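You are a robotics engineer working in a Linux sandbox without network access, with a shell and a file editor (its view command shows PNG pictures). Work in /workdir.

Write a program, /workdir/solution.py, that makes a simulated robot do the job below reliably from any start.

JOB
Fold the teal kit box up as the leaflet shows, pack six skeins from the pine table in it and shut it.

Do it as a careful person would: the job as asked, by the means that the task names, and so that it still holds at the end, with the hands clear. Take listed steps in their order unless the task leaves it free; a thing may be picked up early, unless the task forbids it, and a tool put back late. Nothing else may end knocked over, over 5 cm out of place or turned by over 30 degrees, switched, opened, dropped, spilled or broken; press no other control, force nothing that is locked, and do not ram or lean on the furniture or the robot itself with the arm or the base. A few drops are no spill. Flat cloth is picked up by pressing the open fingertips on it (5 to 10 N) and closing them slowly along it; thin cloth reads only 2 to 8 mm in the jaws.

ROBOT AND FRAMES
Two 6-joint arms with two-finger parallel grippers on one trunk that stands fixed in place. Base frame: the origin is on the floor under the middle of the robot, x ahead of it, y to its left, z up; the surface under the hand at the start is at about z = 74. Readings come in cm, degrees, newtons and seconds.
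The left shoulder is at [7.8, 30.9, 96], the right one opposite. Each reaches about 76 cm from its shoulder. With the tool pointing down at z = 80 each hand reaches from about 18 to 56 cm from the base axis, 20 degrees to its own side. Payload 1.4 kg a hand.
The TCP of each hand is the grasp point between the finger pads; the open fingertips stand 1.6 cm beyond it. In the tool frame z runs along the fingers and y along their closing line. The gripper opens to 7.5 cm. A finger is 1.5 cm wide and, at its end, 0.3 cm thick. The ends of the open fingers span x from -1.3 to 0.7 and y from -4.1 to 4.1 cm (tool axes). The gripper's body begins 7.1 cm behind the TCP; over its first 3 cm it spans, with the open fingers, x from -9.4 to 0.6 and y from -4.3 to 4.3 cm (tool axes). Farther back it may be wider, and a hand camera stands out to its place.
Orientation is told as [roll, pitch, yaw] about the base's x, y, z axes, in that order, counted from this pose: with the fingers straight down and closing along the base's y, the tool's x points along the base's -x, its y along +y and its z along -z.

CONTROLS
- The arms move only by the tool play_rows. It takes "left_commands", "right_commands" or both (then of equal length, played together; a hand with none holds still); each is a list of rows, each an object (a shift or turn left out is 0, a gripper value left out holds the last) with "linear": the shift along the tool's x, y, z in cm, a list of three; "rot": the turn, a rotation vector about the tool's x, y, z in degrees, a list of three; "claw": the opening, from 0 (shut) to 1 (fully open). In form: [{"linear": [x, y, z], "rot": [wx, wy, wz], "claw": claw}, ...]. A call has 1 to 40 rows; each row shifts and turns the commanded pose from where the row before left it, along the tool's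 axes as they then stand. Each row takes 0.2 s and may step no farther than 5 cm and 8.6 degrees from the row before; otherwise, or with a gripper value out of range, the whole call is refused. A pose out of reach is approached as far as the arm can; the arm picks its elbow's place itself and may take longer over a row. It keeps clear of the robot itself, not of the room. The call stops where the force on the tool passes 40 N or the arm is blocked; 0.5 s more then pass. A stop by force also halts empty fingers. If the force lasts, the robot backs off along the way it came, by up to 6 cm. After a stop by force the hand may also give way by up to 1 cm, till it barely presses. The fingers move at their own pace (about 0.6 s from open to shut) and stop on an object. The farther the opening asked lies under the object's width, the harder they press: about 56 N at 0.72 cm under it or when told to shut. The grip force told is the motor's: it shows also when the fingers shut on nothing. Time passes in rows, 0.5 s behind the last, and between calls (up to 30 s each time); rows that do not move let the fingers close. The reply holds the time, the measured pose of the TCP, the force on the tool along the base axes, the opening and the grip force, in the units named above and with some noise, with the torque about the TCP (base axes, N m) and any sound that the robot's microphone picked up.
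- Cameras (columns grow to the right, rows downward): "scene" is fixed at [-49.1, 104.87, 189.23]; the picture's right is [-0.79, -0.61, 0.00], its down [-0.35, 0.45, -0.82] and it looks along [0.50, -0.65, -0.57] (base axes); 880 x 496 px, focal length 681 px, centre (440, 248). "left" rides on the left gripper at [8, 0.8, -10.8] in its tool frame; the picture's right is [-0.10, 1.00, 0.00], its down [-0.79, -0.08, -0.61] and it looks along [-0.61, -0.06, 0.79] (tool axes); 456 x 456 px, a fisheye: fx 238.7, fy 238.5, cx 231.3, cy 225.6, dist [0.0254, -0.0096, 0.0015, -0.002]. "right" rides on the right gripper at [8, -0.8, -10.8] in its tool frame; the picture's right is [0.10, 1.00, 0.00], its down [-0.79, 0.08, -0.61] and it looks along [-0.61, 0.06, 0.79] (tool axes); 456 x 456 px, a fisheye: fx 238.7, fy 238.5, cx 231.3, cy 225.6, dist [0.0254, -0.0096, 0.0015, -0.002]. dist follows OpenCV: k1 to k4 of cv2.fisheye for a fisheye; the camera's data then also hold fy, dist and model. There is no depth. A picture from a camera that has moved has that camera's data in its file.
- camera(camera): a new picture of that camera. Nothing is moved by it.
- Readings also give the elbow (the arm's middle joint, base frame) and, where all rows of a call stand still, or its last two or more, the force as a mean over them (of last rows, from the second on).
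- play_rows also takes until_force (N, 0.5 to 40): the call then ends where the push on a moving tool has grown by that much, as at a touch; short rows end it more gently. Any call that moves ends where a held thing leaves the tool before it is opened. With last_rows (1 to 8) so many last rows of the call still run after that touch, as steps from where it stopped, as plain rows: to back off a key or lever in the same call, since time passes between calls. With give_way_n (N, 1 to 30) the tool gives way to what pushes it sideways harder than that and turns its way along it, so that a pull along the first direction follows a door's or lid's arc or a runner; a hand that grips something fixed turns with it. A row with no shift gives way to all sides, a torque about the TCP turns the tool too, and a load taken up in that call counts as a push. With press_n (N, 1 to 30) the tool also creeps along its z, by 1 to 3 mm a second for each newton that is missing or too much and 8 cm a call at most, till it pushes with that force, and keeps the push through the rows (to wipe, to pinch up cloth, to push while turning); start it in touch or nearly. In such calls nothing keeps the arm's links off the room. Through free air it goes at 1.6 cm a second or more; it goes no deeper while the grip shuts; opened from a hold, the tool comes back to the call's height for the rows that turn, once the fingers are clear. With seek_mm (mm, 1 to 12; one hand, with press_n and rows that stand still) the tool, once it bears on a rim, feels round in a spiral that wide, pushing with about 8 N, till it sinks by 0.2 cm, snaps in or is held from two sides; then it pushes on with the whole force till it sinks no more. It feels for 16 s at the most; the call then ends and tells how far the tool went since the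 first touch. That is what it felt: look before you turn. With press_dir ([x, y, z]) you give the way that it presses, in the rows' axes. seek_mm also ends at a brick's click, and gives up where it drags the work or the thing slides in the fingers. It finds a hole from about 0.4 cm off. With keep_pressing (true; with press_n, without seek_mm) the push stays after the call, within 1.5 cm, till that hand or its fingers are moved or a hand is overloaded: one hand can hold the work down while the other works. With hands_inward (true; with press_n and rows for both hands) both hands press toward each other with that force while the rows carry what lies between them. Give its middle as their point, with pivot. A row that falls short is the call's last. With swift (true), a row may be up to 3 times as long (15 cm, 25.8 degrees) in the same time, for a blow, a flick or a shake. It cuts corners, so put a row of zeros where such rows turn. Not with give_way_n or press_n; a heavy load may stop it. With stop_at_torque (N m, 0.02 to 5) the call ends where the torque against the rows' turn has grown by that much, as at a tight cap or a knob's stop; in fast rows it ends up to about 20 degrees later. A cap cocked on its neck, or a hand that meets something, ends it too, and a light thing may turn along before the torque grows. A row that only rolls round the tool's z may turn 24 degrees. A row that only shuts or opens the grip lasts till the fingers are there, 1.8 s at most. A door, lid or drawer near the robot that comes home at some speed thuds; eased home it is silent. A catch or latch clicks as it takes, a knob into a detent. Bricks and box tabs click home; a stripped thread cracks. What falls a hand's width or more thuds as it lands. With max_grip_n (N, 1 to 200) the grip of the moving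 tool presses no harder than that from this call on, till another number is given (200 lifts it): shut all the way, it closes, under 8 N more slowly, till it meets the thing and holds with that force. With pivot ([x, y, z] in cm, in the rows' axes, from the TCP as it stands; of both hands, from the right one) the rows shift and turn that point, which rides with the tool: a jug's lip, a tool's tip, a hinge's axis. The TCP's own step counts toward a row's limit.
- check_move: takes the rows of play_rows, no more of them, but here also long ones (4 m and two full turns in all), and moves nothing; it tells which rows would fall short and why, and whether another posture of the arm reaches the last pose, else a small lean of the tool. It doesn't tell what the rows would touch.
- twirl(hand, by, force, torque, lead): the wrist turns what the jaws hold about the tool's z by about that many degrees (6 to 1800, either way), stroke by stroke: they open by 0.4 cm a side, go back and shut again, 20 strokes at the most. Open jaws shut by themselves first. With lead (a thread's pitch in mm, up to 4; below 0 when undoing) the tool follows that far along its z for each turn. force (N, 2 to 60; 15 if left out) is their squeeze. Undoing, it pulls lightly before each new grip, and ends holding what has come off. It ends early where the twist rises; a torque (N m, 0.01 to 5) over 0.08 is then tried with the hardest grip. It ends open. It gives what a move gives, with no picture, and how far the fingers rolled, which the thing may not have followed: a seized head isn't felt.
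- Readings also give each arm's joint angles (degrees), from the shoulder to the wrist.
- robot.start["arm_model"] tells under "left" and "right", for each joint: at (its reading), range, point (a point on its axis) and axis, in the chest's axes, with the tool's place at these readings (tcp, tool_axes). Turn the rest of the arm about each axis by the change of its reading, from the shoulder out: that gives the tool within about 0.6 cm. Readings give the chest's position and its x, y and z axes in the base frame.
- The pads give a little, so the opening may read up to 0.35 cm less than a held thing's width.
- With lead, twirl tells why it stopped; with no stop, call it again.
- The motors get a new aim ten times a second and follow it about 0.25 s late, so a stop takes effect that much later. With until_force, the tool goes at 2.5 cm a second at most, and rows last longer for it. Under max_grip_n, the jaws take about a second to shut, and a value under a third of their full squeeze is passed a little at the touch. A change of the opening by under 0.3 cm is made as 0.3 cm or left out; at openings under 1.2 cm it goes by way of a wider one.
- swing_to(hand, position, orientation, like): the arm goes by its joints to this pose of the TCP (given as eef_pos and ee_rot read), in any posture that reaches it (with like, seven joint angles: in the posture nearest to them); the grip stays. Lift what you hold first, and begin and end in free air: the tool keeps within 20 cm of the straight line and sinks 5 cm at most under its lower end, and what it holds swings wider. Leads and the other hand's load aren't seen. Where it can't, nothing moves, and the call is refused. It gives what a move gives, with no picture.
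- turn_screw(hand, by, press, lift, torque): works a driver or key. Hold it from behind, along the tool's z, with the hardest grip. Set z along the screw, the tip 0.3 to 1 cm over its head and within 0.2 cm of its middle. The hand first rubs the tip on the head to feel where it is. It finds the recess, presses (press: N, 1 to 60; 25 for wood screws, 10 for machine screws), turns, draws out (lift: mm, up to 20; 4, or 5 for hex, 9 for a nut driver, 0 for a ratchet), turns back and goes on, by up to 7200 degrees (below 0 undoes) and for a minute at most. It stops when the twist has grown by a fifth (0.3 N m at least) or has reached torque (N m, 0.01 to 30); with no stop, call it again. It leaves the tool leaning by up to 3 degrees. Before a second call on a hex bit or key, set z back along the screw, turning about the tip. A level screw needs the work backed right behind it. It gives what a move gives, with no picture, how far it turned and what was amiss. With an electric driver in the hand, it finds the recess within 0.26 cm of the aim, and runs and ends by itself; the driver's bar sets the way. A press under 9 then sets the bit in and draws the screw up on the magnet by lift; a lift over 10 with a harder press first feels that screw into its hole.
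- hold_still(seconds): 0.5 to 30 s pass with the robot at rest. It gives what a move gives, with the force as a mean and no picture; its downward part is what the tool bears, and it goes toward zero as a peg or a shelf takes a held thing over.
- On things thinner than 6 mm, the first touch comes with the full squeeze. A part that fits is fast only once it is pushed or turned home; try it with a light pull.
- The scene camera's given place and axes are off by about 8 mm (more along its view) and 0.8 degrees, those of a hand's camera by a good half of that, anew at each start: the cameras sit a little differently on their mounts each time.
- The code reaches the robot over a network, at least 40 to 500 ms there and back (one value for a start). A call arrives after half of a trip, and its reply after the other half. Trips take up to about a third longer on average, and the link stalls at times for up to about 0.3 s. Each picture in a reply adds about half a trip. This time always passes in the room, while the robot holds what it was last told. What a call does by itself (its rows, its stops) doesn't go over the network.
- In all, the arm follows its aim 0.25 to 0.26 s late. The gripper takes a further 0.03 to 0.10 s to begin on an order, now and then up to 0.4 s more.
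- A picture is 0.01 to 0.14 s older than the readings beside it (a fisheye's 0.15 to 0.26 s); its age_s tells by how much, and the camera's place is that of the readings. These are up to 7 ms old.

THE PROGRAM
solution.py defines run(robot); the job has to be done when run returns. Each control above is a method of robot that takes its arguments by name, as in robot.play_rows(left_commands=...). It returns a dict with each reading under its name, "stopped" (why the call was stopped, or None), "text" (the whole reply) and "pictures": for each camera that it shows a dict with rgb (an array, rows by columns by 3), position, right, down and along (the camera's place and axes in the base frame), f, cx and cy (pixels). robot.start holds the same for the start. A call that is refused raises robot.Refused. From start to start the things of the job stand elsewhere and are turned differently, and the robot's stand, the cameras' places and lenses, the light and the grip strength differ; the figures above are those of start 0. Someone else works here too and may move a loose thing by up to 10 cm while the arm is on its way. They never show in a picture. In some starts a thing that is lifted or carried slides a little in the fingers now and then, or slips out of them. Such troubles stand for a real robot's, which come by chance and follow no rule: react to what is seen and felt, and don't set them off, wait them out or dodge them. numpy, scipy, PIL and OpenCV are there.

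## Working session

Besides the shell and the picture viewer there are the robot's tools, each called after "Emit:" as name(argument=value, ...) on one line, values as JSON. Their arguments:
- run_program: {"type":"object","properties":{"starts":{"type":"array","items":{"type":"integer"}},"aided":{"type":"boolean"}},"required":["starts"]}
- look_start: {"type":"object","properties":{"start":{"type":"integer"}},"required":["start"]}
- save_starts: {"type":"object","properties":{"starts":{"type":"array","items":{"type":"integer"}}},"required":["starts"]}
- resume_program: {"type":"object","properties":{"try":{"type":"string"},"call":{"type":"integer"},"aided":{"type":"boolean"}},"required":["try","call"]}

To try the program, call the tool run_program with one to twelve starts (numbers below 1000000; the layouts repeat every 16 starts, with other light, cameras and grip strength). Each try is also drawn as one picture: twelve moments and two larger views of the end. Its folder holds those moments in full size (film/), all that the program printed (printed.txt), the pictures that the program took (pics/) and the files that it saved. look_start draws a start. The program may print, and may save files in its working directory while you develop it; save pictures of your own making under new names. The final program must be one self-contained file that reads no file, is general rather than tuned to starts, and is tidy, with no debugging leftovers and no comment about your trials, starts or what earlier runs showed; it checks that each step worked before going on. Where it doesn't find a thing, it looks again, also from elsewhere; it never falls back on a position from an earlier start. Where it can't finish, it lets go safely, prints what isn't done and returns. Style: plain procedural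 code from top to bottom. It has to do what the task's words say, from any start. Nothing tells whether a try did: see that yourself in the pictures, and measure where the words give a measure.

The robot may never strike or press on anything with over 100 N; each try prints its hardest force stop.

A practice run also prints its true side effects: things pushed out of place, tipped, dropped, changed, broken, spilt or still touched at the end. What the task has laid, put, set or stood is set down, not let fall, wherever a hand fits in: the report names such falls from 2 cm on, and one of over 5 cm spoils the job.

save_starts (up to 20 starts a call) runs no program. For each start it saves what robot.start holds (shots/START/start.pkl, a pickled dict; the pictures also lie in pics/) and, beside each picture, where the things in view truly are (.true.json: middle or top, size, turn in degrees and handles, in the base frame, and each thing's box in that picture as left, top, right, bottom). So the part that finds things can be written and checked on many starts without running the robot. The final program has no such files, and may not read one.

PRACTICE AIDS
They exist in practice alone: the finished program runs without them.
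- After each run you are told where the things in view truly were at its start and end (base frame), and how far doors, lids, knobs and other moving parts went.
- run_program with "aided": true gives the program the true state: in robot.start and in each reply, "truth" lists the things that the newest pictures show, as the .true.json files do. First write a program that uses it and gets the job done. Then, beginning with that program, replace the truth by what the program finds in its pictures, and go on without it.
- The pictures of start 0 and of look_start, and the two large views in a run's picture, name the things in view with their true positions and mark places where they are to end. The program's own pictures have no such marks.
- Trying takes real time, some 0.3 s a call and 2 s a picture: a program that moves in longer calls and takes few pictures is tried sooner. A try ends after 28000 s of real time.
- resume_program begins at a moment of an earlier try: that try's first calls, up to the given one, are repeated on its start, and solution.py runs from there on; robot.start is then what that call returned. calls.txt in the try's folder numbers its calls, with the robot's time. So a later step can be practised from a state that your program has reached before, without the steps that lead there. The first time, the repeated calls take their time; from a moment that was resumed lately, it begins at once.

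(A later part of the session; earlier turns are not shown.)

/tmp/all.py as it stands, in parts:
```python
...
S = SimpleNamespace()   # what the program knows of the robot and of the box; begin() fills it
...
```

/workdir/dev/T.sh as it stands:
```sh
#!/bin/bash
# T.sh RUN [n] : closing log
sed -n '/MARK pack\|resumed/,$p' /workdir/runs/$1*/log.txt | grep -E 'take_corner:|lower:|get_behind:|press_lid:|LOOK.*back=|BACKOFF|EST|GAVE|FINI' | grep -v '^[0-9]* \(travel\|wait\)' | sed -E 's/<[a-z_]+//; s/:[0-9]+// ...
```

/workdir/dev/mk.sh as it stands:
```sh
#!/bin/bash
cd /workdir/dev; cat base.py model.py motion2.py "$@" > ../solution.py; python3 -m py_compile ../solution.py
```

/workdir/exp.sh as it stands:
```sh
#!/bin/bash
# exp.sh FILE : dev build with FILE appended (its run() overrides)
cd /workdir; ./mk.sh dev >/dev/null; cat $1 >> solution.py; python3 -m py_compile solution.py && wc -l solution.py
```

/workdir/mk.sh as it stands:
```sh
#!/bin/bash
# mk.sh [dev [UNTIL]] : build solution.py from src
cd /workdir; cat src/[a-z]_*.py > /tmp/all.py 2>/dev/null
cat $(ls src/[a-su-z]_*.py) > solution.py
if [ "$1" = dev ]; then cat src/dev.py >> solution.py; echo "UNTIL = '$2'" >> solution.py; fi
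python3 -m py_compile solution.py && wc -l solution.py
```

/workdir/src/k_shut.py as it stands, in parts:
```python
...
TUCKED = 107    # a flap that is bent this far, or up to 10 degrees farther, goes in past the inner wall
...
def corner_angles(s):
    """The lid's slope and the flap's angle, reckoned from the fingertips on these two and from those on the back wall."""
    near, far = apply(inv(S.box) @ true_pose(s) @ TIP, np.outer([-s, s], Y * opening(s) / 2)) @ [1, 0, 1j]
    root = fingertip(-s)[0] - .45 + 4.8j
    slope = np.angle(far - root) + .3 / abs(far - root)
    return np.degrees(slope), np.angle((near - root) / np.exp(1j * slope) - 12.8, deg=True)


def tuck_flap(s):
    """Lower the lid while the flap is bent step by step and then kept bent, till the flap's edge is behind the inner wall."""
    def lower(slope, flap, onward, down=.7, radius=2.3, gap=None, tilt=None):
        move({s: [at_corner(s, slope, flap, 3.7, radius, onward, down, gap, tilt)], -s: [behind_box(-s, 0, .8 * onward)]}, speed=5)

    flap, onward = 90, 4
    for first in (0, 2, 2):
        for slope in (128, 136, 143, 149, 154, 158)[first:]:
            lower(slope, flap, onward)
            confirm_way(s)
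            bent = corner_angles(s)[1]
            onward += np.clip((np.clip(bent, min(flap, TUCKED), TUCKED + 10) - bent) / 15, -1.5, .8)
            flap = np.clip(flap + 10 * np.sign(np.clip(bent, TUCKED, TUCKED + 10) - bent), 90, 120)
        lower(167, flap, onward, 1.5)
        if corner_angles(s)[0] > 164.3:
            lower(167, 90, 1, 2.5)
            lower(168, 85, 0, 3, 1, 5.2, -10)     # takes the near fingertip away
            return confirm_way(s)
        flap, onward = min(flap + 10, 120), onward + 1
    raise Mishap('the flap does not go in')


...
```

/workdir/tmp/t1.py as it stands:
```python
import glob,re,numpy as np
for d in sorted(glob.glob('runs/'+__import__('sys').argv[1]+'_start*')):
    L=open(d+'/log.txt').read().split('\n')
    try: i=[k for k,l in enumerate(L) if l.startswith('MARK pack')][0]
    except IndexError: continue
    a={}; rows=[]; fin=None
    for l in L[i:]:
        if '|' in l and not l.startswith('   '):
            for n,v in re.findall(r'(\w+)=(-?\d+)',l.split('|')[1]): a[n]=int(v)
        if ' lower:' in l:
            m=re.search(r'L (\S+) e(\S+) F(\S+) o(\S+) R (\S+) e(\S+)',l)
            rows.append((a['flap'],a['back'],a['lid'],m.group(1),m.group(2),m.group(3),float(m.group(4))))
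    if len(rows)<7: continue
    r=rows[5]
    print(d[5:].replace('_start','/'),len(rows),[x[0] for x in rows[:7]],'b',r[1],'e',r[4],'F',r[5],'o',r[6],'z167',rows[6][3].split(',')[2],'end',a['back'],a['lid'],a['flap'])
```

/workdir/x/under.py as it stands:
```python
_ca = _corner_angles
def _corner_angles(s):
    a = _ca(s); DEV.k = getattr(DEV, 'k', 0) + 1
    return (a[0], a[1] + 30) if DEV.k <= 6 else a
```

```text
truly, parts that move: teal kit box left side turns from 90 (shut) to 0 (open) degrees: 0 at the start, 0 to 159.8 on the way, 89.4 at the end; teal kit box left front ear turns from 90 (shut) to 0 (open) degrees: -0 at the start, -75.4 to 150.9 on the way, 89.6 at the end; teal kit box left back ear turns from 90 (shut) to 0 (open) degrees: 0 at the start, -75.3 to 150.8 on the way, 89.4 at the end; teal kit box right front ear turns from 90 (shut) to 0 (open) degrees: -0 at the start, -75.9 to 150.6 on the way, 89.6 at the end; teal kit box right side turns from 90 (shut) to 0 (open) degrees: 0 at the start, 0 to 159.9 on the way, 89.4 at the end; teal kit box right back ear turns from 90 (shut) to 0 (open) degrees: 0 at the start, -75.8 to 151.7 on the way, 89.4 at the end; teal kit box back wall turns from 90 (shut) to 0 (open) degrees: -0 at the start, -0.9 to 90.5 on the way, 87.6 at the end; teal kit box front wall turns from 90 (shut) to 0 (open) degrees: -0 at the start, -0 to 90.6 on the way, 89.4 at the end

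start 82: the program ran to its end; ended at 1528 s after 850 calls; force stops 0; side effects: none; picture: runs/098_start82/film.png
truly, at the start (base frame, cm): teal kit box middle [32.5, -4.9, 74.1], turned -97.0 degrees; skein middle [47.7, -28.4, 75.3], turned -8.0 degrees; teal kit box inside top [32.6, -4.9, 74.3], turned -97.0 degrees; skein middle [41.2, 15.8, 75.3], turned -141.0 degrees; skein middle [27.2, -29.0, 75.3], turned -44.0 degrees; skein middle [32.3, 14.8, 75.3], turned -171.0 degrees; skein middle [62.3, 9.3, 75.3], turned -82.0 degrees; skein middle [36.8, -28.5, 75.3], turned -7.0 degrees; teal kit box left front ear middle [24.6, 8.2, 74.1], turned to -0.0 degrees (shut 90.0, open 0.0); teal kit box front wall middle [23.2, -3.7, 74.1], turned to -0.0 degrees (shut 90.0, open 0.0); teal kit box left side middle [34.0, 7.1, 74.1], turned to 0.0 degrees (shut 90.0, open 0.0); teal kit box right side middle [30.9, -16.8, 74.1], turned to 0.0 degrees (shut 90.0, open 0.0); teal kit box right back ear middle [40.1, -17.9, 74.1], turned to 0.0 degrees (shut 90.0, open 0.0); teal kit box wall top middle [20.6, -3.4, 74.1], turned to -0.0 degrees (shut 90.0, open 0.0); teal kit box inner wall middle [18.0, -3.0, 74.1], turned to -0.0 degrees (shut 90.0, open 0.0); teal kit box right front ear middle [21.5, -15.6, 74.1], turned to -0.0 degrees (shut 90.0, open 0.0)
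truly, at the end (base frame, cm): teal kit box middle [31.0, 0.8, 74.1], turned -91.0 degrees; skein middle [28.8, 6.7, 75.6], turned -173.0 degrees; teal kit box inside top [31.2, 0.8, 74.3], turned -91.0 degrees; skein middle [33.9, 0.6, 75.6], turned -143.0 degrees; skein middle [33.7, 6.8, 75.6], turned -78.0 degrees; skein middle [33.7, -5.1, 75.6], turned -7.0 degrees; skein middle [28.0, -5.3, 75.6], turned -6.0 degrees; skein middle [29.0, 0.4, 75.6], turned -46.0 degrees; leaf pair middle [27.5, 31.8, 79.5], turned 0.0 degrees; leaf pair middle [27.5, 37.0, 79.5], turned 0.0 degrees; teal kit box left lid wing middle [38.8, 9.8, 84.4], turned to 93.8 degrees (shut 90.0, open 0.0); teal kit box right lid wing middle [38.6, -8.4, 84.4], turned to 92.9 degrees (shut 90.0, open 0.0); leaf pair middle [27.5, 42.2, 79.5], turned 0.0 degrees; teal kit box left side middle [31.1, 10.4, 76.5], turned to 90.3 degrees (shut 90.0, open 0.0); teal kit box right side middle [30.9, -8.9, 76.5], turned to 89.7 degrees (shut 90.0, open 0.0); leaf stand middle [27.5, 42.2, 75.5], turned -90.0 degrees
truly, parts that move: teal kit box left front ear turns from 90 (shut) to 0 (open) degrees: -0 at the start, -77.5 to 151.1 on the way, 89.6 at the end; teal kit box front wall turns from 90 (shut) to 0 (open) degrees: -0 at the start, -0 to 90.6 on the way, 89.5 at the end; teal kit box left side turns from 90 (shut) to 0 (open) degrees: 0 at the start, 0 to 160.4 on the way, 90.3 at the end; teal kit box right side turns from 90 (shut) to 0 (open) degrees: 0 at the start, 0 to 159.9 on the way, 89.7 at the end; teal kit box right back ear turns from 90 (shut) to 0 (open) degrees: 0 at the start, -75.6 to 150.3 on the way, 88.6 at the end; teal kit box wall top turns from 90 (shut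) to 0 (open) degrees: -0 at the start, -0.2 to 98.3 on the way, 81.1 at the end; teal kit box inner wall turns from 90 (shut) to 0 (open) degrees: -0 at the start, -0 to 110 on the way, 97.9 at the end; teal kit box right front ear turns from 90 (shut) to 0 (open) degrees: -0 at the start, -75.6 to 150.3 on the way, 89.6 at the end
GAVE UP GiveUp('the lid has sprung open')

start 83: the program ran to its end; ended at 1453 s after 810 calls; force stops 0; side effects: none; picture: runs/098_start83/film.png
truly, at the start (base frame, cm): teal kit box middle [39.6, -1.9, 74.1], turned -110.0 degrees; skein middle [29.2, -20.4, 75.3], turned -94.0 degrees; teal kit box inside top [39.7, -1.9, 74.3], turned -110.0 degrees; skein middle [50.9, -26.3, 75.3], turned 29.0 degrees; skein middle [28.3, 20.6, 75.3], turned -148.0 degrees; skein middle [40.6, -24.9, 75.3], turned -34.0 degrees; skein middle [48.2, 21.3, 75.3], turned -133.0 degrees; skein middle [69.5, 10.7, 75.3], turned -111.0 degrees; leaf pair middle [32.5, 52.4, 79.5], turned 0.0 degrees; leaf pair middle [32.5, 47.2, 79.5], turned 0.0 degrees; leaf pair middle [32.5, 57.6, 79.5], turned 0.0 degrees; leaf pair middle [32.5, 42.0, 79.5], turned 0.0 degrees; leaf stand middle [32.5, 47.2, 75.5], turned -90.0 degrees; teal kit box right side middle [35.5, -13.2, 74.1], turned to 0.0 degrees (shut 90.0, open 0.0); teal kit box right back ear middle [44.2, -16.3, 74.1], turned to 0.0 degrees (shut 90.0, open 0.0); leaf pair middle [32.5, 36.8, 79.5], turned 0.0 degrees
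truly, at the end (base frame, cm): teal kit box inside top [33.8, 1.0, 74.3], turned -90.0 degrees; leaf pair middle [32.5, 36.8, 79.5], turned 0.0 degrees; leaf pair middle [32.5, 42.0, 79.5], turned 0.0 degrees; teal kit box left side middle [33.6, 10.7, 76.5], turned to 89.4 degrees (shut 90.0, open 0.0); teal kit box left lid wing middle [34.0, 10.2, 76.9], turned to 90.9 degrees (shut 90.0, open 0.0); teal kit box right side middle [33.5, -8.6, 76.5], turned to 89.4 degrees (shut 90.0, open 0.0); teal kit box right lid wing middle [33.9, -8.1, 76.9], turned to 90.6 degrees (shut 90.0, open 0.0); leaf pair middle [32.5, 47.2, 79.5], turned 0.0 degrees; leaf stand middle [32.5, 47.2, 75.5], turned -90.0 degrees; leaf pair middle [32.5, 52.4, 79.5], turned 0.0 degrees; teal kit box lid middle [34.2, 1.0, 78.7], turned to 93.0 degrees (shut 90.0, open 0.0); teal kit box wall top middle [27.0, 1.1, 78.9], turned to 81.3 degrees (shut 90.0, open 0.0); teal kit box lid flap middle [27.8, 1.1, 76.6], turned to 86.9 degrees (shut 90.0, open 0.0); teal kit box inner wall middle [27.4, 1.1, 76.6], turned to 97.8 degrees (shut 90.0, open 0.0); teal kit box front wall middle [26.7, 1.1, 76.5], turned to 89.4 degrees (shut 90.0, open 0.0); teal kit box back wall middle [40.6, 1.0, 76.5], turned to 88.4 degrees (shut 90.0, open 0.0)
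truly, parts that move: teal kit box right side turns from 90 (shut) to 0 (open) degrees: 0 at the start, 0 to 160.1 on the way, 89.4 at the end; teal kit box right back ear turns from 90 (shut) to 0 (open) degrees: 0 at the start, -76.2 to 151.3 on the way, 90.7 at the end; teal kit box right front ear turns from 90 (shut) to 0 (open) degrees: -0 at the start, -76.3 to 151.4 on the way, 89.6 at the end; teal kit box left front ear turns from 90 (shut) to 0 (open) degrees: -0 at the start, -77.2 to 150 on the way, 89.6 at the end; teal kit box back wall turns from 90 (shut) to 0 (open) degrees: -0 at the start, -0.9 to 90.5 on the way, 88.4 at the end; teal kit box left side turns from 90 (shut) to 0 (open) degrees: 0 at the start, 0 to 160.4 on the way, 89.4 at the end; teal kit box front wall turns from 90 (shut) to 0 (open) degrees: -0 at the start, -0 to 90.6 on the way, 89.4 at the end; teal kit box wall top turns from 90 (shut) to 0 (open) degrees: -0 at the start, -0.1 to 97.9 on the way, 81.3 at the end
```

```bash
cd /workdir; python3 tmp/t1.py 098 | cut -c1-60; for d in runs/098*; do echo ${d#runs/098_start} $(grep EST $d/log.txt | awk '{printf "%s/%d ",$3,$5} END{print $2}') back-offs $(grep -c BACKOFF $d/log.txt) $(tail -1 $d/log.txt | cut -c1-30); done
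```

```text
098/72 9 [91, 94, 106, 106, 106, 106, 106] b 90 e -0.2,-0.1,
098/73 9 [88, 93, 103, 102, 102, 115, 105] b 91 e -0.2,-0.1,
098/74 9 [94, 98, 107, 107, 107, 107, 105] b 90 e -0.2,-0.0,
098/75 9 [92, 99, 110, 110, 110, 110, 108] b 89 e -0.2,-0.1,
098/76 9 [91, 99, 104, 103, 103, 103, 102] b 91 e -0.1,-0.2,
098/77 9 [88, 93, 104, 104, 104, 104, 102] b 91 e -0.2,-0.0,
098/78 9 [95, 105, 105, 112, 112, 112, 112] b 90 e -0.2,-0.2
098/79 9 [91, 94, 99, 112, 112, 112, 112] b 89 e -0.4,-0.0,-
098/80 9 [94, 104, 104, 105, 104, 104, 107] b 90 e 0.1,-0.1,
098/81 9 [95, 105, 104, 104, 104, 104, 107] b 90 e 0.1,-0.1,
098/82 17 [102, 110, 110, 110, 110, 110, 111] b 90 e 0.2,-0.
098/83 9 [93, 98, 107, 107, 107, 107, 105] b 90 e -0.2,-0.2,
72 92/90 97/100 110/110 111/110 110/110 110/110 109/110 167.4 back-offs 1 FINISHED
73 90/90 97/100 107/110 108/110 107/110 120/120 110/110 168.4 back-offs 1 FINISHED
74 93/90 99/100 110/110 109/110 109/110 108/110 107/110 168.9 back-offs 1 FINISHED
75 92/90 100/100 110/110 110/110 110/110 110/110 109/110 167.6 back-offs 1 FINISHED
76 95/90 106/100 112/110 111/110 111/110 111/110 110/110 167.3 back-offs 0 FINISHED
77 92/90 98/100 110/110 108/110 108/110 108/110 104/110 167.8 back-offs 1 FINISHED
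78 96/90 107/100 107/100 113/110 114/110 113/110 114/110 166.3 back-offs 1 FINISHED
79 92/90 98/100 103/110 114/120 115/120 116/120 114/120 168.4 back-offs 0 FINISHED
80 96/90 108/100 108/100 109/100 108/100 108/100 111/100 165.8 back-offs 0 FINISHED
81 99/90 108/100 108/100 108/100 108/100 108/100 111/100 165.6 back-offs 1 FINISHED
82 105/90 114/100 114/100 114/100 114/100 114/100 116/100 126/110 117/100 113/90 112/90 114/90 122/100 119/90 122/90 122/90 120/90 159.0 back-offs 2 MARK failed_shut call 850 time
83 95/90 104/100 114/110 113/110 113/110 112/110 111/110 168.0 back-offs 1 FINISHED
```

```bash
cd /workdir; dev/T.sh 098_start82 36 | tail -n +7; grep -h BACKOFF runs/098*/log.txt | sort | uniq -c; grep "MARK pack" runs/098_start82/log.txt; grep CAL runs/098_start82/log.txt
```

```text
817 take_corner L 2.96,0.12,13.95 F1,1,-4 o3.9 | box 34.3,0.5,1.0,0.0 flap=94 lid=26 back=90
818 get_behind R -6.45,6.84,5.67 F-0,1,2 o2.0 |
819 get_behind R 8.79,-0.23,3.83 |
820 get_behind R 7.32,-0.83,3.37 | 
821 lower L 2.17,0.28,12.25 F1,0,-4 o4.7 R 6.84,-0.90,3.40 | box 34.0,0.5,1.0,0.0 flap=102 lid=33   EST 121.5 105 plan 90 4.0
822 lower L 0.99,0.36,11.50 F2,-0,-5 o4.1 R 6.78,-0.91,3.42 | box 34.0,0.6,1.0,0.0 flap=110 lid=42   EST 131.0 114 plan 100.0 4.0
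823 lower L 0.20,0.34,10.75 F2,0,-3 o4.1 R 6.78,-0.91,3.42 | lid=49   EST 138.2 114 plan 100.0 4.0
824 lower L -0.42,0.30,10.09 F3,0,-3 o4.1 R 6.77,-0.92,3.42 | lid=55   EST 144.3 114 plan 100.0 4.0
825 lower L -0.83,0.28,9.44 F3,0,-3 o4.1 R 6.77,-0.92,3.42 | lid=60   EST 149.5 114 plan 100.0 4.0
826 lower L -1.15,0.28,8.87 F3,1,-1 o4.1 R 6.79,-0.93,3.42 | lid=65   EST 153.9 114 plan 100.0 4.0
827 lower L -1.61,0.24,7.47 F3,1,-2 o4.2 R 6.82,-0.94,3.43 | flap=111 back=89 lid=76   EST 163.9 116 plan 100.0 4.0
828 lower L 0.13,0.53,10.21 F2,2,1 o3.8 R 6.87,-0.98,3.38 | box 33.6,0.8,0.0,0.0 flap=119 back=82 lid=62   EST 141.7 126 plan 110.0 5.0
829 lower L -0.10,0.70,9.87 F2,1,-0 o4.5 R 6.81,-0.95,3.41 | box 33.5,0.8,-1.0,0.0 flap=110 back=82 lid=64   EST 143.7 117 plan 100.0 4.4
830 lower L -0.47,0.70,9.13 F2,0,-0 o4.8 R 6.75,-0.96,3.42 | flap=106 back=84 lid=68   EST 149.3 113 plan 90.0 4.4
831 lower L -0.82,0.70,8.67 F3,-0,-2 o4.8 R 6.70,-0.96,3.43 | lid=70   EST 153.2 112 plan 90.0 4.4
832 lower L -1.38,0.70,7.57 F3,-0,-2 o4.6 R 6.66,-0.94,3.45 | box 33.6,0.8,-1.0,0.0 flap=109 back=86 lid=78   EST 162.2 114 plan 90.0 4.4
833 lower L 0.44,0.76,10.21 F2,0,-2 o4.2 R 6.80,-1.01,3.47 | box 33.4,1.0,-1.0,0.0 flap=116 back=81 lid=61   EST 139.9 122 plan 100.0 5.4
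834 lower L 0.27,0.83,9.98 F2,-0,-2 o4.6 R 6.65,-0.96,3.46 | box 33.3,0.9,-1.0,0.0 flap=113 lid=62   EST 141.3 119 plan 90.0 5.0
835 lower L 0.03,0.80,9.58 F2,0,-1 o4.6 R 6.57,-0.92,3.48 | box 33.3,0.9,-1.0,0.0 flap=116 back=82 lid=64 wL=94   EST 144.3 122 plan 90.0 4.9
836 lower L -0.36,0.77,9.01 F2,0,-1 o4.6 R 6.55,-0.93,3.60 | back=83 lid=67   EST 149.3 122 plan 90.0 4.6
837 lower L -1.06,0.74,7.91 F2,-0,-2 o4.6 R 6.58,-1.00,3.69 | box 33.4,0.9,-1.0,0.0 back=85 lid=75   EST 159.0 120 plan 90.0 4.2
   BACKOFF Mishap('the flap does not go in')
   LOOK#117 L inspect True 30.8,0.7,-0.7 true 31.0,0.8,-1.0,0.0 back=43.4(51.0) lid=50.2(42.4) fit 116/0.45/0.01/0.14
GAVE UP GiveUp('the lid has sprung open')
      6    BACKOFF Mishap('no skein in the jaws')
      1    BACKOFF Mishap('the flap does not go in')
      3    BACKOFF Mishap('the skein is not where it was')
MARK pack call 804 time 1437.6 | sR=90 feR=90 beR=89 sL=91 beL=89 feL=90 back=43 front=90 inner=98 rim=82 wR=95 wL=95 flap=54
   CAL [7, 7] [] 0.28 32.4,-4.8,-7.6 -0.0,0.4,0.6,-4.2,0.3,-0.7,-1.3,0.1,0.4 0.1,0.3,0.0,-1.6,0.4,3.9,-0.7,-0.5,0.1
   CAL [7, 7] ['0.19', '0.14'] 0.28 32.4,-4.8,-7.6 -0.0,0.4,0.5,-4.1,0.3,-0.6,-1.3,0.1,0.3 0.1,0.3,0.0,-1.6,0.4,3.9,-0.7,-0.5,0.0
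```

```bash
cd /workdir; python3 - <<'E'
p='src/k_shut.py'; t=open(p).read()
a,b=t.index("            bent = corner_angles(s)[1]\n"),t.index("        flap, onward = min(flap + 10, 120), onward + 1")
t=t[:a]+'''            reached, bent = corner_angles(s)
            onward += np.clip((np.clip(bent, min(flap, TUCKED), TUCKED + 10) - bent) / 15, -1.5, .8)
            flap = np.clip(flap + 10 * np.sign(np.clip(bent, TUCKED, TUCKED + 10) - bent), 90, 120)
        for slope in (167, 170, 173, 176):      # the lid may lag, but it only stops where the flap meets the wall's top
            lower(slope, flap, onward, 1.5)
            before, (reached, bent) = reached, corner_angles(s)
            if reached > 165.5 or reached < before + 1 or bent < 100:
                break
        if reached > 164.3:
            lower(slope, 90, 1, 2.5)
            return lower(slope + 1, 85, 0, 3, 1, 5.2, -10)     # takes the near fingertip away
'''+t[b:]
open(p,'w').write(t)
E
./mk.sh dev
```

```text
1925 solution.py
```

Emit:
resume_program(try="098_start82", call=804, aided=true)

```text
start 82: the program ran to its end; ended at 1526 s after 40 calls; force stops 0; side effects: none; picture: runs/099_start82/film.png
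truly, at the start (base frame, cm): teal kit box middle [32.5, -4.9, 74.1], turned -97.0 degrees; skein middle [47.7, -28.4, 75.3], turned -8.0 degrees; teal kit box inside top [32.6, -4.9, 74.3], turned -97.0 degrees; skein middle [41.2, 15.8, 75.3], turned -141.0 degrees; skein middle [27.2, -29.0, 75.3], turned -44.0 degrees; skein middle [32.3, 14.8, 75.3], turned -171.0 degrees; skein middle [62.3, 9.3, 75.3], turned -82.0 degrees; skein middle [36.8, -28.5, 75.3], turned -7.0 degrees; teal kit box left front ear middle [24.6, 8.2, 74.1], turned to -0.0 degrees (shut 90.0, open 0.0); teal kit box front wall middle [23.2, -3.7, 74.1], turned to -0.0 degrees (shut 90.0, open 0.0); teal kit box left side middle [34.0, 7.1, 74.1], turned to 0.0 degrees (shut 90.0, open 0.0); teal kit box right side middle [30.9, -16.8, 74.1], turned to 0.0 degrees (shut 90.0, open 0.0); teal kit box right back ear middle [40.1, -17.9, 74.1], turned to 0.0 degrees (shut 90.0, open 0.0); teal kit box wall top middle [20.6, -3.4, 74.1], turned to -0.0 degrees (shut 90.0, open 0.0); teal kit box inner wall middle [18.0, -3.0, 74.1], turned to -0.0 degrees (shut 90.0, open 0.0); teal kit box right front ear middle [21.5, -15.6, 74.1], turned to -0.0 degrees (shut 90.0, open 0.0)
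truly, at the end (base frame, cm): teal kit box inside top [34.3, 1.1, 74.3], turned -89.0 degrees; leaf pair middle [27.5, 31.8, 79.5], turned 0.0 degrees; leaf pair middle [27.5, 37.0, 79.5], turned 0.0 degrees; leaf pair middle [27.5, 42.2, 79.5], turned 0.0 degrees; teal kit box left side middle [34.0, 10.7, 76.5], turned to 90.3 degrees (shut 90.0, open 0.0); teal kit box left lid wing middle [34.5, 10.2, 76.8], turned to 94.8 degrees (shut 90.0, open 0.0); leaf stand middle [27.5, 42.2, 75.5], turned -90.0 degrees; teal kit box right side middle [34.2, -8.6, 76.5], turned to 89.7 degrees (shut 90.0, open 0.0); teal kit box right lid wing middle [34.7, -8.0, 76.8], turned to 94.5 degrees (shut 90.0, open 0.0); leaf pair middle [27.5, 47.4, 79.5], turned 0.0 degrees; teal kit box lid middle [34.8, 1.1, 78.6], turned to 94.8 degrees (shut 90.0, open 0.0); teal kit box wall top middle [27.5, 1.0, 78.9], turned to 81.4 degrees (shut 90.0, open 0.0); leaf pair middle [27.5, 52.6, 79.5], turned 0.0 degrees; teal kit box inner wall middle [27.9, 1.0, 76.6], turned to 97.7 degrees (shut 90.0, open 0.0); teal kit box lid flap middle [28.3, 1.0, 76.4], turned to 84.9 degrees (shut 90.0, open 0.0); teal kit box front wall middle [27.2, 1.0, 76.5], turned to 89.5 degrees (shut 90.0, open 0.0)
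truly, parts that move: teal kit box left front ear turns from 90 (shut) to 0 (open) degrees: -0 at the start, -77.5 to 151.1 on the way, 89.6 at the end; teal kit box front wall turns from 90 (shut) to 0 (open) degrees: -0 at the start, -0 to 90.6 on the way, 89.5 at the end; teal kit box left side turns from 90 (shut) to 0 (open) degrees: 0 at the start, 0 to 160.4 on the way, 90.3 at the end; teal kit box right side turns from 90 (shut) to 0 (open) degrees: 0 at the start, 0 to 159.9 on the way, 89.7 at the end; teal kit box right back ear turns from 90 (shut) to 0 (open) degrees: 0 at the start, -75.6 to 150.3 on the way, 89.4 at the end; teal kit box wall top turns from 90 (shut) to 0 (open) degrees: -0 at the start, -0.2 to 98.3 on the way, 81.4 at the end; teal kit box inner wall turns from 90 (shut) to 0 (open) degrees: -0 at the start, -0 to 110 on the way, 97.7 at the end; teal kit box right front ear turns from 90 (shut) to 0 (open) degrees: -0 at the start, -75.6 to 150.3 on the way, 89.6 at the end
```

```bash
cd /workdir; dev/T.sh 099 44 | tail -n +10
```

```text
820 get_behind R 7.22,-0.87,3.34 |
821 lower L 1.80,0.28,12.23 F1,0,-5 o4.7 R 6.89,-0.93,3.53 | box 34.2,0.5,1.0,0.0 flap=93 lid=35   EST 123.8 98 plan 90 4.0
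822 lower L 0.78,0.28,11.48 F2,0,-3 o4.1 R 6.86,-0.94,3.56 | box 34.1,0.6,1.0,0.0 flap=104 lid=44   EST 132.5 110 plan 100.0 4.0
823 lower L 0.03,0.26,10.72 F3,0,-4 o4.1 R 6.85,-0.95,3.57 | lid=51   EST 139.5 110 plan 100.0 4.0
824 lower L -0.59,0.24,10.00 F3,1,-2 o4.1 R 6.85,-0.95,3.57 | lid=57   EST 145.7 110 plan 100.0 4.0
825 lower L -1.03,0.22,9.32 F3,1,-2 o4.2 R 6.85,-0.96,3.57 | lid=62   EST 151.0 109 plan 100.0 4.0
826 lower L -1.32,0.21,8.74 F3,1,-1 o4.2 R 6.87,-0.97,3.57 | lid=66   EST 155.3 109 plan 100.0 4.0
827 lower L -1.84,0.20,7.36 F4,1,-2 o4.2 R 6.93,-0.98,3.57 | flap=102 back=89 lid=77   EST 165.2 109 plan 100.0 4.0
828 lower L -1.93,0.21,6.80 F4,0,-2 o4.2 R 6.97,-1.02,3.55 | back=88 lid=82   EST 169.0 109 plan 100.0 4.0
829 lower L -1.85,0.32,6.61 F-1,1,-1 o4.7 R 7.17,-1.04,3.57 | box 34.0,0.7,1.0,0.0 flap=98 back=86 lid=84
830 lower L -1.85,0.65,6.29 F-1,0,-1 o5.3 R 7.33,-1.14,3.76 | box 33.8,1.0,1.0,0.0 flap=92 lid=85
831 press_lid L -1.40,0.74,4.88 F-1,-0,-2 o7.5 | box 34.1,1.1,1.0,0.0 back=88 flap=85 lid=95
833 press_lid L -1.63,0.73,6.00 F-0,-0,1 o7.5 | 
   LOOK#1 L inspect True 34.0,1.1,0.1 true 34.1,1.1,1.0,0.0 back=84.1(87.3) lid=94.7(94.8) fit 213/0.84/0.00/0.15
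FINISHED
```

```bash
cd /workdir; ./exp.sh x/under.py
```

```text
1929 solution.py
```

Emit:
resume_program(try="098_start82", call=804, aided=true)

```text
start 82: the program ran to its end; ended at 1540 s after 49 calls; force stops 0; side effects: none; picture: runs/100_start82/film.png
truly, at the start (base frame, cm): teal kit box middle [32.5, -4.9, 74.1], turned -97.0 degrees; skein middle [47.7, -28.4, 75.3], turned -8.0 degrees; teal kit box inside top [32.6, -4.9, 74.3], turned -97.0 degrees; skein middle [41.2, 15.8, 75.3], turned -141.0 degrees; skein middle [27.2, -29.0, 75.3], turned -44.0 degrees; skein middle [32.3, 14.8, 75.3], turned -171.0 degrees; skein middle [62.3, 9.3, 75.3], turned -82.0 degrees; skein middle [36.8, -28.5, 75.3], turned -7.0 degrees; teal kit box left front ear middle [24.6, 8.2, 74.1], turned to -0.0 degrees (shut 90.0, open 0.0); teal kit box front wall middle [23.2, -3.7, 74.1], turned to -0.0 degrees (shut 90.0, open 0.0); teal kit box left side middle [34.0, 7.1, 74.1], turned to 0.0 degrees (shut 90.0, open 0.0); teal kit box right side middle [30.9, -16.8, 74.1], turned to 0.0 degrees (shut 90.0, open 0.0); teal kit box right back ear middle [40.1, -17.9, 74.1], turned to 0.0 degrees (shut 90.0, open 0.0); teal kit box wall top middle [20.6, -3.4, 74.1], turned to -0.0 degrees (shut 90.0, open 0.0); teal kit box inner wall middle [18.0, -3.0, 74.1], turned to -0.0 degrees (shut 90.0, open 0.0); teal kit box right front ear middle [21.5, -15.6, 74.1], turned to -0.0 degrees (shut 90.0, open 0.0)
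truly, at the end (base frame, cm): teal kit box inside top [33.6, 1.0, 74.3], turned -92.0 degrees; leaf pair middle [27.5, 31.8, 79.5], turned 0.0 degrees; leaf pair middle [27.5, 37.0, 79.5], turned 0.0 degrees; leaf pair middle [27.5, 42.2, 79.5], turned 0.0 degrees; teal kit box left side middle [33.7, 10.6, 76.5], turned to 90.3 degrees (shut 90.0, open 0.0); teal kit box left lid wing middle [34.2, 10.0, 76.7], turned to 94.3 degrees (shut 90.0, open 0.0); leaf stand middle [27.5, 42.2, 75.5], turned -90.0 degrees; teal kit box right side middle [33.1, -8.7, 76.5], turned to 89.7 degrees (shut 90.0, open 0.0); teal kit box right lid wing middle [33.7, -8.1, 76.7], turned to 93.9 degrees (shut 90.0, open 0.0); leaf pair middle [27.5, 47.4, 79.5], turned 0.0 degrees; teal kit box wall top middle [26.8, 1.2, 78.9], turned to 81.7 degrees (shut 90.0, open 0.0); teal kit box lid middle [34.1, 1.0, 78.5], turned to 95.4 degrees (shut 90.0, open 0.0); leaf pair middle [27.5, 52.6, 79.5], turned 0.0 degrees; teal kit box inner wall middle [27.2, 1.2, 76.6], turned to 97.3 degrees (shut 90.0, open 0.0); teal kit box front wall middle [26.5, 1.2, 76.5], turned to 89.4 degrees (shut 90.0, open 0.0); teal kit box lid flap middle [27.7, 1.2, 76.3], turned to 84.2 degrees (shut 90.0, open 0.0)
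truly, parts that move: teal kit box left front ear turns from 90 (shut) to 0 (open) degrees: -0 at the start, -0 to -0 on the way, -0 at the end; teal kit box front wall turns from 90 (shut) to 0 (open) degrees: -0 at the start, -0 to 90.5 on the way, 89.4 at the end; teal kit box left side turns from 90 (shut) to 0 (open) degrees: 0 at the start, 0 to 90.3 on the way, 90.3 at the end; teal kit box right side turns from 90 (shut) to 0 (open) degrees: 0 at the start, 0 to 89.7 on the way, 89.7 at the end; teal kit box right back ear turns from 90 (shut) to 0 (open) degrees: 0 at the start, 0 to 90 on the way, 89.4 at the end; teal kit box wall top turns from 90 (shut) to 0 (open) degrees: -0 at the start, -0 to 81.7 on the way, 81.7 at the end; teal kit box inner wall turns from 90 (shut) to 0 (open) degrees: -0 at the start, -0 to 99 on the way, 97.3 at the end; teal kit box right front ear turns from 90 (shut) to 0 (open) degrees: -0 at the start, -0 to -0 on the way, -0 at the end
```

```bash
cd /workdir; dev/T.sh 100 44 | tail -n +16 | sed -E 's/ R [-0-9.,]+//; s/box [-0-9.,]+//'; cat > x/err.py <<'E'
ERR = -1
_take = take_corner
def take_corner(s):
    S.hand[s].shift = S.hand[s].shift + ERR * np.array([.4, 0, .3]); _take(s)
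E
./exp.sh x/err.py
```

```text
826 lower L -1.41,0.20,8.82 F1,0,-1 o4.8 | flap=92 lid=65   EST 155.2 121 plan 90.0 1.0
827 lower L -1.71,0.14,7.60 F1,-0,-3 o4.7 |  back=86 lid=78   EST 163.9 90 plan 90.0 0.8
828 lower L -0.89,0.86,9.99 F1,0,0 o4.4 |  back=83 flap=76 lid=66   EST 148.2 79 plan 100.0 1.8
829 lower L -1.50,0.92,9.35 F3,0,-1 o4.1 | back=84 flap=78 lid=71   EST 152.9 88 plan 110.0 2.6
830 lower L -2.06,0.91,8.40 F3,0,-0 o3.6 |  back=85 flap=87 lid=75   EST 159.8 97 plan 120.0 3.4
831 lower L -2.19,0.93,8.29 F5,-1,-3 o3.6 | lid=77   EST 160.7 97 plan 120.0 4.1
832 lower L -1.76,-0.27,8.32 F8,-1,-7 o3.5 |  flap=91   EST 161.2 99 plan 120.0 4.7
833 lower L -0.36,0.25,10.25 F4,1,-2 o3.6 |  flap=88 back=83 lid=66   EST 147.2 100 plan 120 5.7
834 lower L -0.99,0.64,9.43 F5,1,-2 o3.6 |  flap=91 back=84 lid=70   EST 152.4 106 plan 120.0 6.2
835 lower L -1.30,0.68,8.90 F5,1,-1 o3.6 | flap=93 back=85 lid=73   EST 156.0 107 plan 120.0 6.2
836 lower L -1.57,0.68,8.27 F5,1,-1 o3.6 | flap=95 lid=76   EST 160.1 108 plan 120.0 6.2
837 lower L -2.08,0.77,6.69 F4,1,2 o3.6 |  flap=95 back=87 lid=85   EST 170.2 107 plan 120.0 6.2
838 lower L -2.15,1.06,6.58 F-0,0,-1 o4.7 |  flap=92
839 lower L -2.42,1.25,6.35 F-1,-0,-1 o5.3 |  
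840 press_lid L -1.83,1.14,4.77 F-1,-0,-1 o7.5 |  back=88 flap=84 lid=95
842 press_lid L -1.72,0.69,5.86 F-0,-0,1 o7.5 | 
   LOOK#1 L inspect True 33.3,1.0,-2.4 true 33.4,1.0,-2.0,0.0 back=84.2(87.5) lid=94.8(95.4) fit 217/0.85/0.00/0.15
FINISHED
1929 solution.py
```

Emit:
resume_program(try="098_start82", call=804, aided=true)

```text
start 82: the program ran to its end; ended at 1526 s after 39 calls; force stops 0; side effects: none; picture: runs/101_start82/film.png
truly, at the start (base frame, cm): teal kit box middle [32.5, -4.9, 74.1], turned -97.0 degrees; skein middle [47.7, -28.4, 75.3], turned -8.0 degrees; teal kit box inside top [32.6, -4.9, 74.3], turned -97.0 degrees; skein middle [41.2, 15.8, 75.3], turned -141.0 degrees; skein middle [27.2, -29.0, 75.3], turned -44.0 degrees; skein middle [32.3, 14.8, 75.3], turned -171.0 degrees; skein middle [62.3, 9.3, 75.3], turned -82.0 degrees; skein middle [36.8, -28.5, 75.3], turned -7.0 degrees; teal kit box left front ear middle [24.6, 8.2, 74.1], turned to -0.0 degrees (shut 90.0, open 0.0); teal kit box front wall middle [23.2, -3.7, 74.1], turned to -0.0 degrees (shut 90.0, open 0.0); teal kit box left side middle [34.0, 7.1, 74.1], turned to 0.0 degrees (shut 90.0, open 0.0); teal kit box right side middle [30.9, -16.8, 74.1], turned to 0.0 degrees (shut 90.0, open 0.0); teal kit box right back ear middle [40.1, -17.9, 74.1], turned to 0.0 degrees (shut 90.0, open 0.0); teal kit box wall top middle [20.6, -3.4, 74.1], turned to -0.0 degrees (shut 90.0, open 0.0); teal kit box inner wall middle [18.0, -3.0, 74.1], turned to -0.0 degrees (shut 90.0, open 0.0); teal kit box right front ear middle [21.5, -15.6, 74.1], turned to -0.0 degrees (shut 90.0, open 0.0)
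truly, at the end (base frame, cm): leaf pair middle [27.5, 31.8, 79.5], turned 0.0 degrees; leaf pair middle [27.5, 37.0, 79.5], turned 0.0 degrees; leaf pair middle [27.5, 42.2, 79.5], turned 0.0 degrees; teal kit box left lid wing middle [34.4, 9.9, 77.2], turned to 94.9 degrees (shut 90.0, open 0.0); teal kit box left side middle [34.0, 10.5, 76.5], turned to 90.3 degrees (shut 90.0, open 0.0); teal kit box right side middle [34.2, -8.8, 76.5], turned to 89.5 degrees (shut 90.0, open 0.0); teal kit box right lid wing middle [34.6, -8.2, 77.2], turned to 94.7 degrees (shut 90.0, open 0.0); leaf stand middle [27.5, 42.2, 75.5], turned -90.0 degrees; leaf pair middle [27.5, 47.4, 79.5], turned 0.0 degrees; teal kit box lid middle [34.8, 0.8, 78.9], turned to 91.8 degrees (shut 90.0, open 0.0); teal kit box wall top middle [27.5, 0.8, 78.9], turned to 80.9 degrees (shut 90.0, open 0.0); leaf pair middle [27.5, 52.6, 79.5], turned 0.0 degrees; teal kit box lid flap middle [28.3, 0.8, 77.1], turned to 87.6 degrees (shut 90.0, open 0.0); teal kit box inner wall middle [27.9, 0.8, 76.6], turned to 98.1 degrees (shut 90.0, open 0.0); teal kit box front wall middle [27.2, 0.8, 76.5], turned to 89.5 degrees (shut 90.0, open 0.0); teal kit box back wall middle [41.1, 0.9, 76.5], turned to 87.2 degrees (shut 90.0, open 0.0)
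truly, parts that move: teal kit box left front ear turns from 90 (shut) to 0 (open) degrees: -0 at the start, -0 to -0 on the way, -0 at the end; teal kit box front wall turns from 90 (shut) to 0 (open) degrees: -0 at the start, -0 to 89.7 on the way, 89.5 at the end; teal kit box left side turns from 90 (shut) to 0 (open) degrees: 0 at the start, 0 to 90.3 on the way, 90.3 at the end; teal kit box right side turns from 90 (shut) to 0 (open) degrees: 0 at the start, 0 to 89.7 on the way, 89.5 at the end; teal kit box right back ear turns from 90 (shut) to 0 (open) degrees: 0 at the start, 0 to 90 on the way, 89.4 at the end; teal kit box wall top turns from 90 (shut) to 0 (open) degrees: -0 at the start, -0 to 81.4 on the way, 80.9 at the end; teal kit box inner wall turns from 90 (shut) to 0 (open) degrees: -0 at the start, -0 to 99.1 on the way, 98.1 at the end; teal kit box right front ear turns from 90 (shut) to 0 (open) degrees: -0 at the start, -0 to -0 on the way, -0 at the end
```

```bash
cd /workdir; dev/T.sh 101 44 | tail -n +11 | sed -E 's/ R [-0-9.,]+//; s/box [-0-9.,]+//'; sed -i 's/ERR = -1/ERR = 1/' x/err.py; ./exp.sh x/err.py
```

```text
821 lower L 1.92,0.30,12.04 F1,1,-3 o4.7 |  flap=101 lid=32   EST 123.9 103 plan 90 4.0
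822 lower L 0.82,0.30,11.47 F2,0,-5 o4.1 |  flap=109 lid=40   EST 132.3 111 plan 100.0 4.0
823 lower L -0.00,0.29,10.65 F3,0,-4 o4.5 | flap=107 lid=48   EST 139.2 107 plan 100.0 4.0
824 lower L -0.69,0.28,9.88 F3,1,-2 o4.5 | lid=54   EST 146.0 106 plan 100.0 4.0
825 lower L -1.21,0.25,9.16 F3,1,-1 o3.9 | flap=116 lid=60   EST 152.2 115 plan 110.0 4.0
826 lower L -1.50,0.25,8.62 F3,1,-1 o3.9 | lid=64   EST 156.3 115 plan 110.0 4.0
827 lower L -1.92,0.23,7.18 F3,1,-1 o3.9 | flap=118 back=89 lid=76   EST 166.2 116 plan 110.0 4.0
828 lower L -2.02,0.29,6.97 F-0,1,-2 o4.7 |  flap=104 back=90 lid=76
829 lower L -1.89,0.39,6.87 F-1,1,-0 o5.3 |  back=89 flap=96 lid=77
830 press_lid L -1.54,0.43,4.95 F-1,0,-1 o7.5 |  back=88 flap=88 lid=92
832 press_lid L -1.87,0.71,6.01 F-0,-0,1 o7.5 | 
   LOOK#1 L inspect True 33.6,0.9,0.1 true 34.1,0.8,1.0,0.0 back=85.5(87.2) lid=93.3(91.8) fit 203/0.80/0.00/0.15
FINISHED
1929 solution.py
```

Emit:
resume_program(try="098_start82", call=804, aided=true)

```text
start 82: the program ran to its end; ended at 1525 s after 39 calls; force stops 0; side effects: none; picture: runs/102_start82/film.png
truly, at the start (base frame, cm): teal kit box middle [32.5, -4.9, 74.1], turned -97.0 degrees; skein middle [47.7, -28.4, 75.3], turned -8.0 degrees; teal kit box inside top [32.6, -4.9, 74.3], turned -97.0 degrees; skein middle [41.2, 15.8, 75.3], turned -141.0 degrees; skein middle [27.2, -29.0, 75.3], turned -44.0 degrees; skein middle [32.3, 14.8, 75.3], turned -171.0 degrees; skein middle [62.3, 9.3, 75.3], turned -82.0 degrees; skein middle [36.8, -28.5, 75.3], turned -7.0 degrees; teal kit box left front ear middle [24.6, 8.2, 74.1], turned to -0.0 degrees (shut 90.0, open 0.0); teal kit box front wall middle [23.2, -3.7, 74.1], turned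 to -0.0 degrees (shut 90.0, open 0.0); teal kit box left side middle [34.0, 7.1, 74.1], turned to 0.0 degrees (shut 90.0, open 0.0); teal kit box right side middle [30.9, -16.8, 74.1], turned to 0.0 degrees (shut 90.0, open 0.0); teal kit box right back ear middle [40.1, -17.9, 74.1], turned to 0.0 degrees (shut 90.0, open 0.0); teal kit box wall top middle [20.6, -3.4, 74.1], turned to -0.0 degrees (shut 90.0, open 0.0); teal kit box inner wall middle [18.0, -3.0, 74.1], turned to -0.0 degrees (shut 90.0, open 0.0); teal kit box right front ear middle [21.5, -15.6, 74.1], turned to -0.0 degrees (shut 90.0, open 0.0)
truly, at the end (base frame, cm): teal kit box inside top [34.1, 1.0, 74.3], turned -89.0 degrees; leaf pair middle [27.5, 31.8, 79.5], turned 0.0 degrees; leaf pair middle [27.5, 37.0, 79.5], turned 0.0 degrees; leaf pair middle [27.5, 42.2, 79.5], turned 0.0 degrees; teal kit box left side middle [33.8, 10.7, 76.5], turned to 90.3 degrees (shut 90.0, open 0.0); teal kit box left lid wing middle [34.3, 10.1, 76.7], turned to 94.8 degrees (shut 90.0, open 0.0); leaf stand middle [27.5, 42.2, 75.5], turned -90.0 degrees; teal kit box right side middle [34.0, -8.6, 76.5], turned to 89.7 degrees (shut 90.0, open 0.0); teal kit box right lid wing middle [34.5, -8.0, 76.7], turned to 94.5 degrees (shut 90.0, open 0.0); leaf pair middle [27.5, 47.4, 79.5], turned 0.0 degrees; teal kit box wall top middle [27.3, 1.0, 78.9], turned to 80.9 degrees (shut 90.0, open 0.0); teal kit box lid middle [34.6, 1.0, 78.5], turned to 95.1 degrees (shut 90.0, open 0.0); leaf pair middle [27.5, 52.6, 79.5], turned 0.0 degrees; teal kit box inner wall middle [27.7, 1.0, 76.6], turned to 98.1 degrees (shut 90.0, open 0.0); teal kit box lid flap middle [28.1, 1.0, 76.3], turned to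 84.6 degrees (shut 90.0, open 0.0); teal kit box front wall middle [27.0, 1.0, 76.5], turned to 89.5 degrees (shut 90.0, open 0.0)
truly, parts that move: teal kit box left front ear turns from 90 (shut) to 0 (open) degrees: -0 at the start, -0 to -0 on the way, -0 at the end; teal kit box front wall turns from 90 (shut) to 0 (open) degrees: -0 at the start, -0 to 89.7 on the way, 89.5 at the end; teal kit box left side turns from 90 (shut) to 0 (open) degrees: 0 at the start, 0 to 90.3 on the way, 90.3 at the end; teal kit box right side turns from 90 (shut) to 0 (open) degrees: 0 at the start, 0 to 89.7 on the way, 89.7 at the end; teal kit box right back ear turns from 90 (shut) to 0 (open) degrees: 0 at the start, 0 to 90 on the way, 89.4 at the end; teal kit box wall top turns from 90 (shut) to 0 (open) degrees: -0 at the start, -0 to 81.4 on the way, 80.9 at the end; teal kit box inner wall turns from 90 (shut) to 0 (open) degrees: -0 at the start, -0 to 99.2 on the way, 98.1 at the end; teal kit box right front ear turns from 90 (shut) to 0 (open) degrees: -0 at the start, -0 to -0 on the way, -0 at the end
```

```bash
cd /workdir; dev/T.sh 102 44 | tail -n +11 | sed -E 's/ R [-0-9.,]+//; s/box [-0-9.,]+//'
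```

```text
821 lower L 1.79,0.22,12.36 F1,0,-6 o4.7 |  flap=89 back=90 lid=37   EST 123.3 96 plan 90 4.0
822 lower L 0.57,0.21,11.39 F2,1,-2 o4.5 |  flap=94 lid=48   EST 133.1 104 plan 100.0 4.0
823 lower L -0.12,0.21,10.65 F3,1,-3 o4.0 | flap=105 lid=54   EST 139.9 115 plan 110.0 4.0
824 lower L -0.73,0.18,9.87 F3,1,-2 o4.0 |  lid=60   EST 146.4 115 plan 110.0 4.0
825 lower L -1.11,0.19,9.21 F3,1,-2 o4.0 | lid=65   EST 151.5 116 plan 110.0 4.0
826 lower L -1.41,0.20,8.62 F3,1,-0 o4.0 | lid=69   EST 155.9 117 plan 110.0 4.0
827 lower L -1.88,0.20,7.17 F2,2,1 o4.0 | flap=102 back=90 lid=80   EST 166.0 116 plan 110.0 4.0
828 lower L -1.69,0.41,7.06 F-1,1,-1 o4.6 |  flap=92 back=86 lid=83
829 lower L -1.75,0.60,6.79 F-1,0,-1 o5.3 |  lid=84
830 press_lid L -1.41,0.67,5.04 F-1,-0,-3 o7.5 |  back=88 flap=85 lid=95
832 press_lid L -1.88,0.68,5.92 F-0,0,2 o7.5 | 
   LOOK#1 L inspect True 34.1,1.0,0.1 true 33.9,1.0,1.0,0.0 back=83.1(87.7) lid=96.5(95.1) fit 195/0.79/0.00/0.15
FINISHED
```

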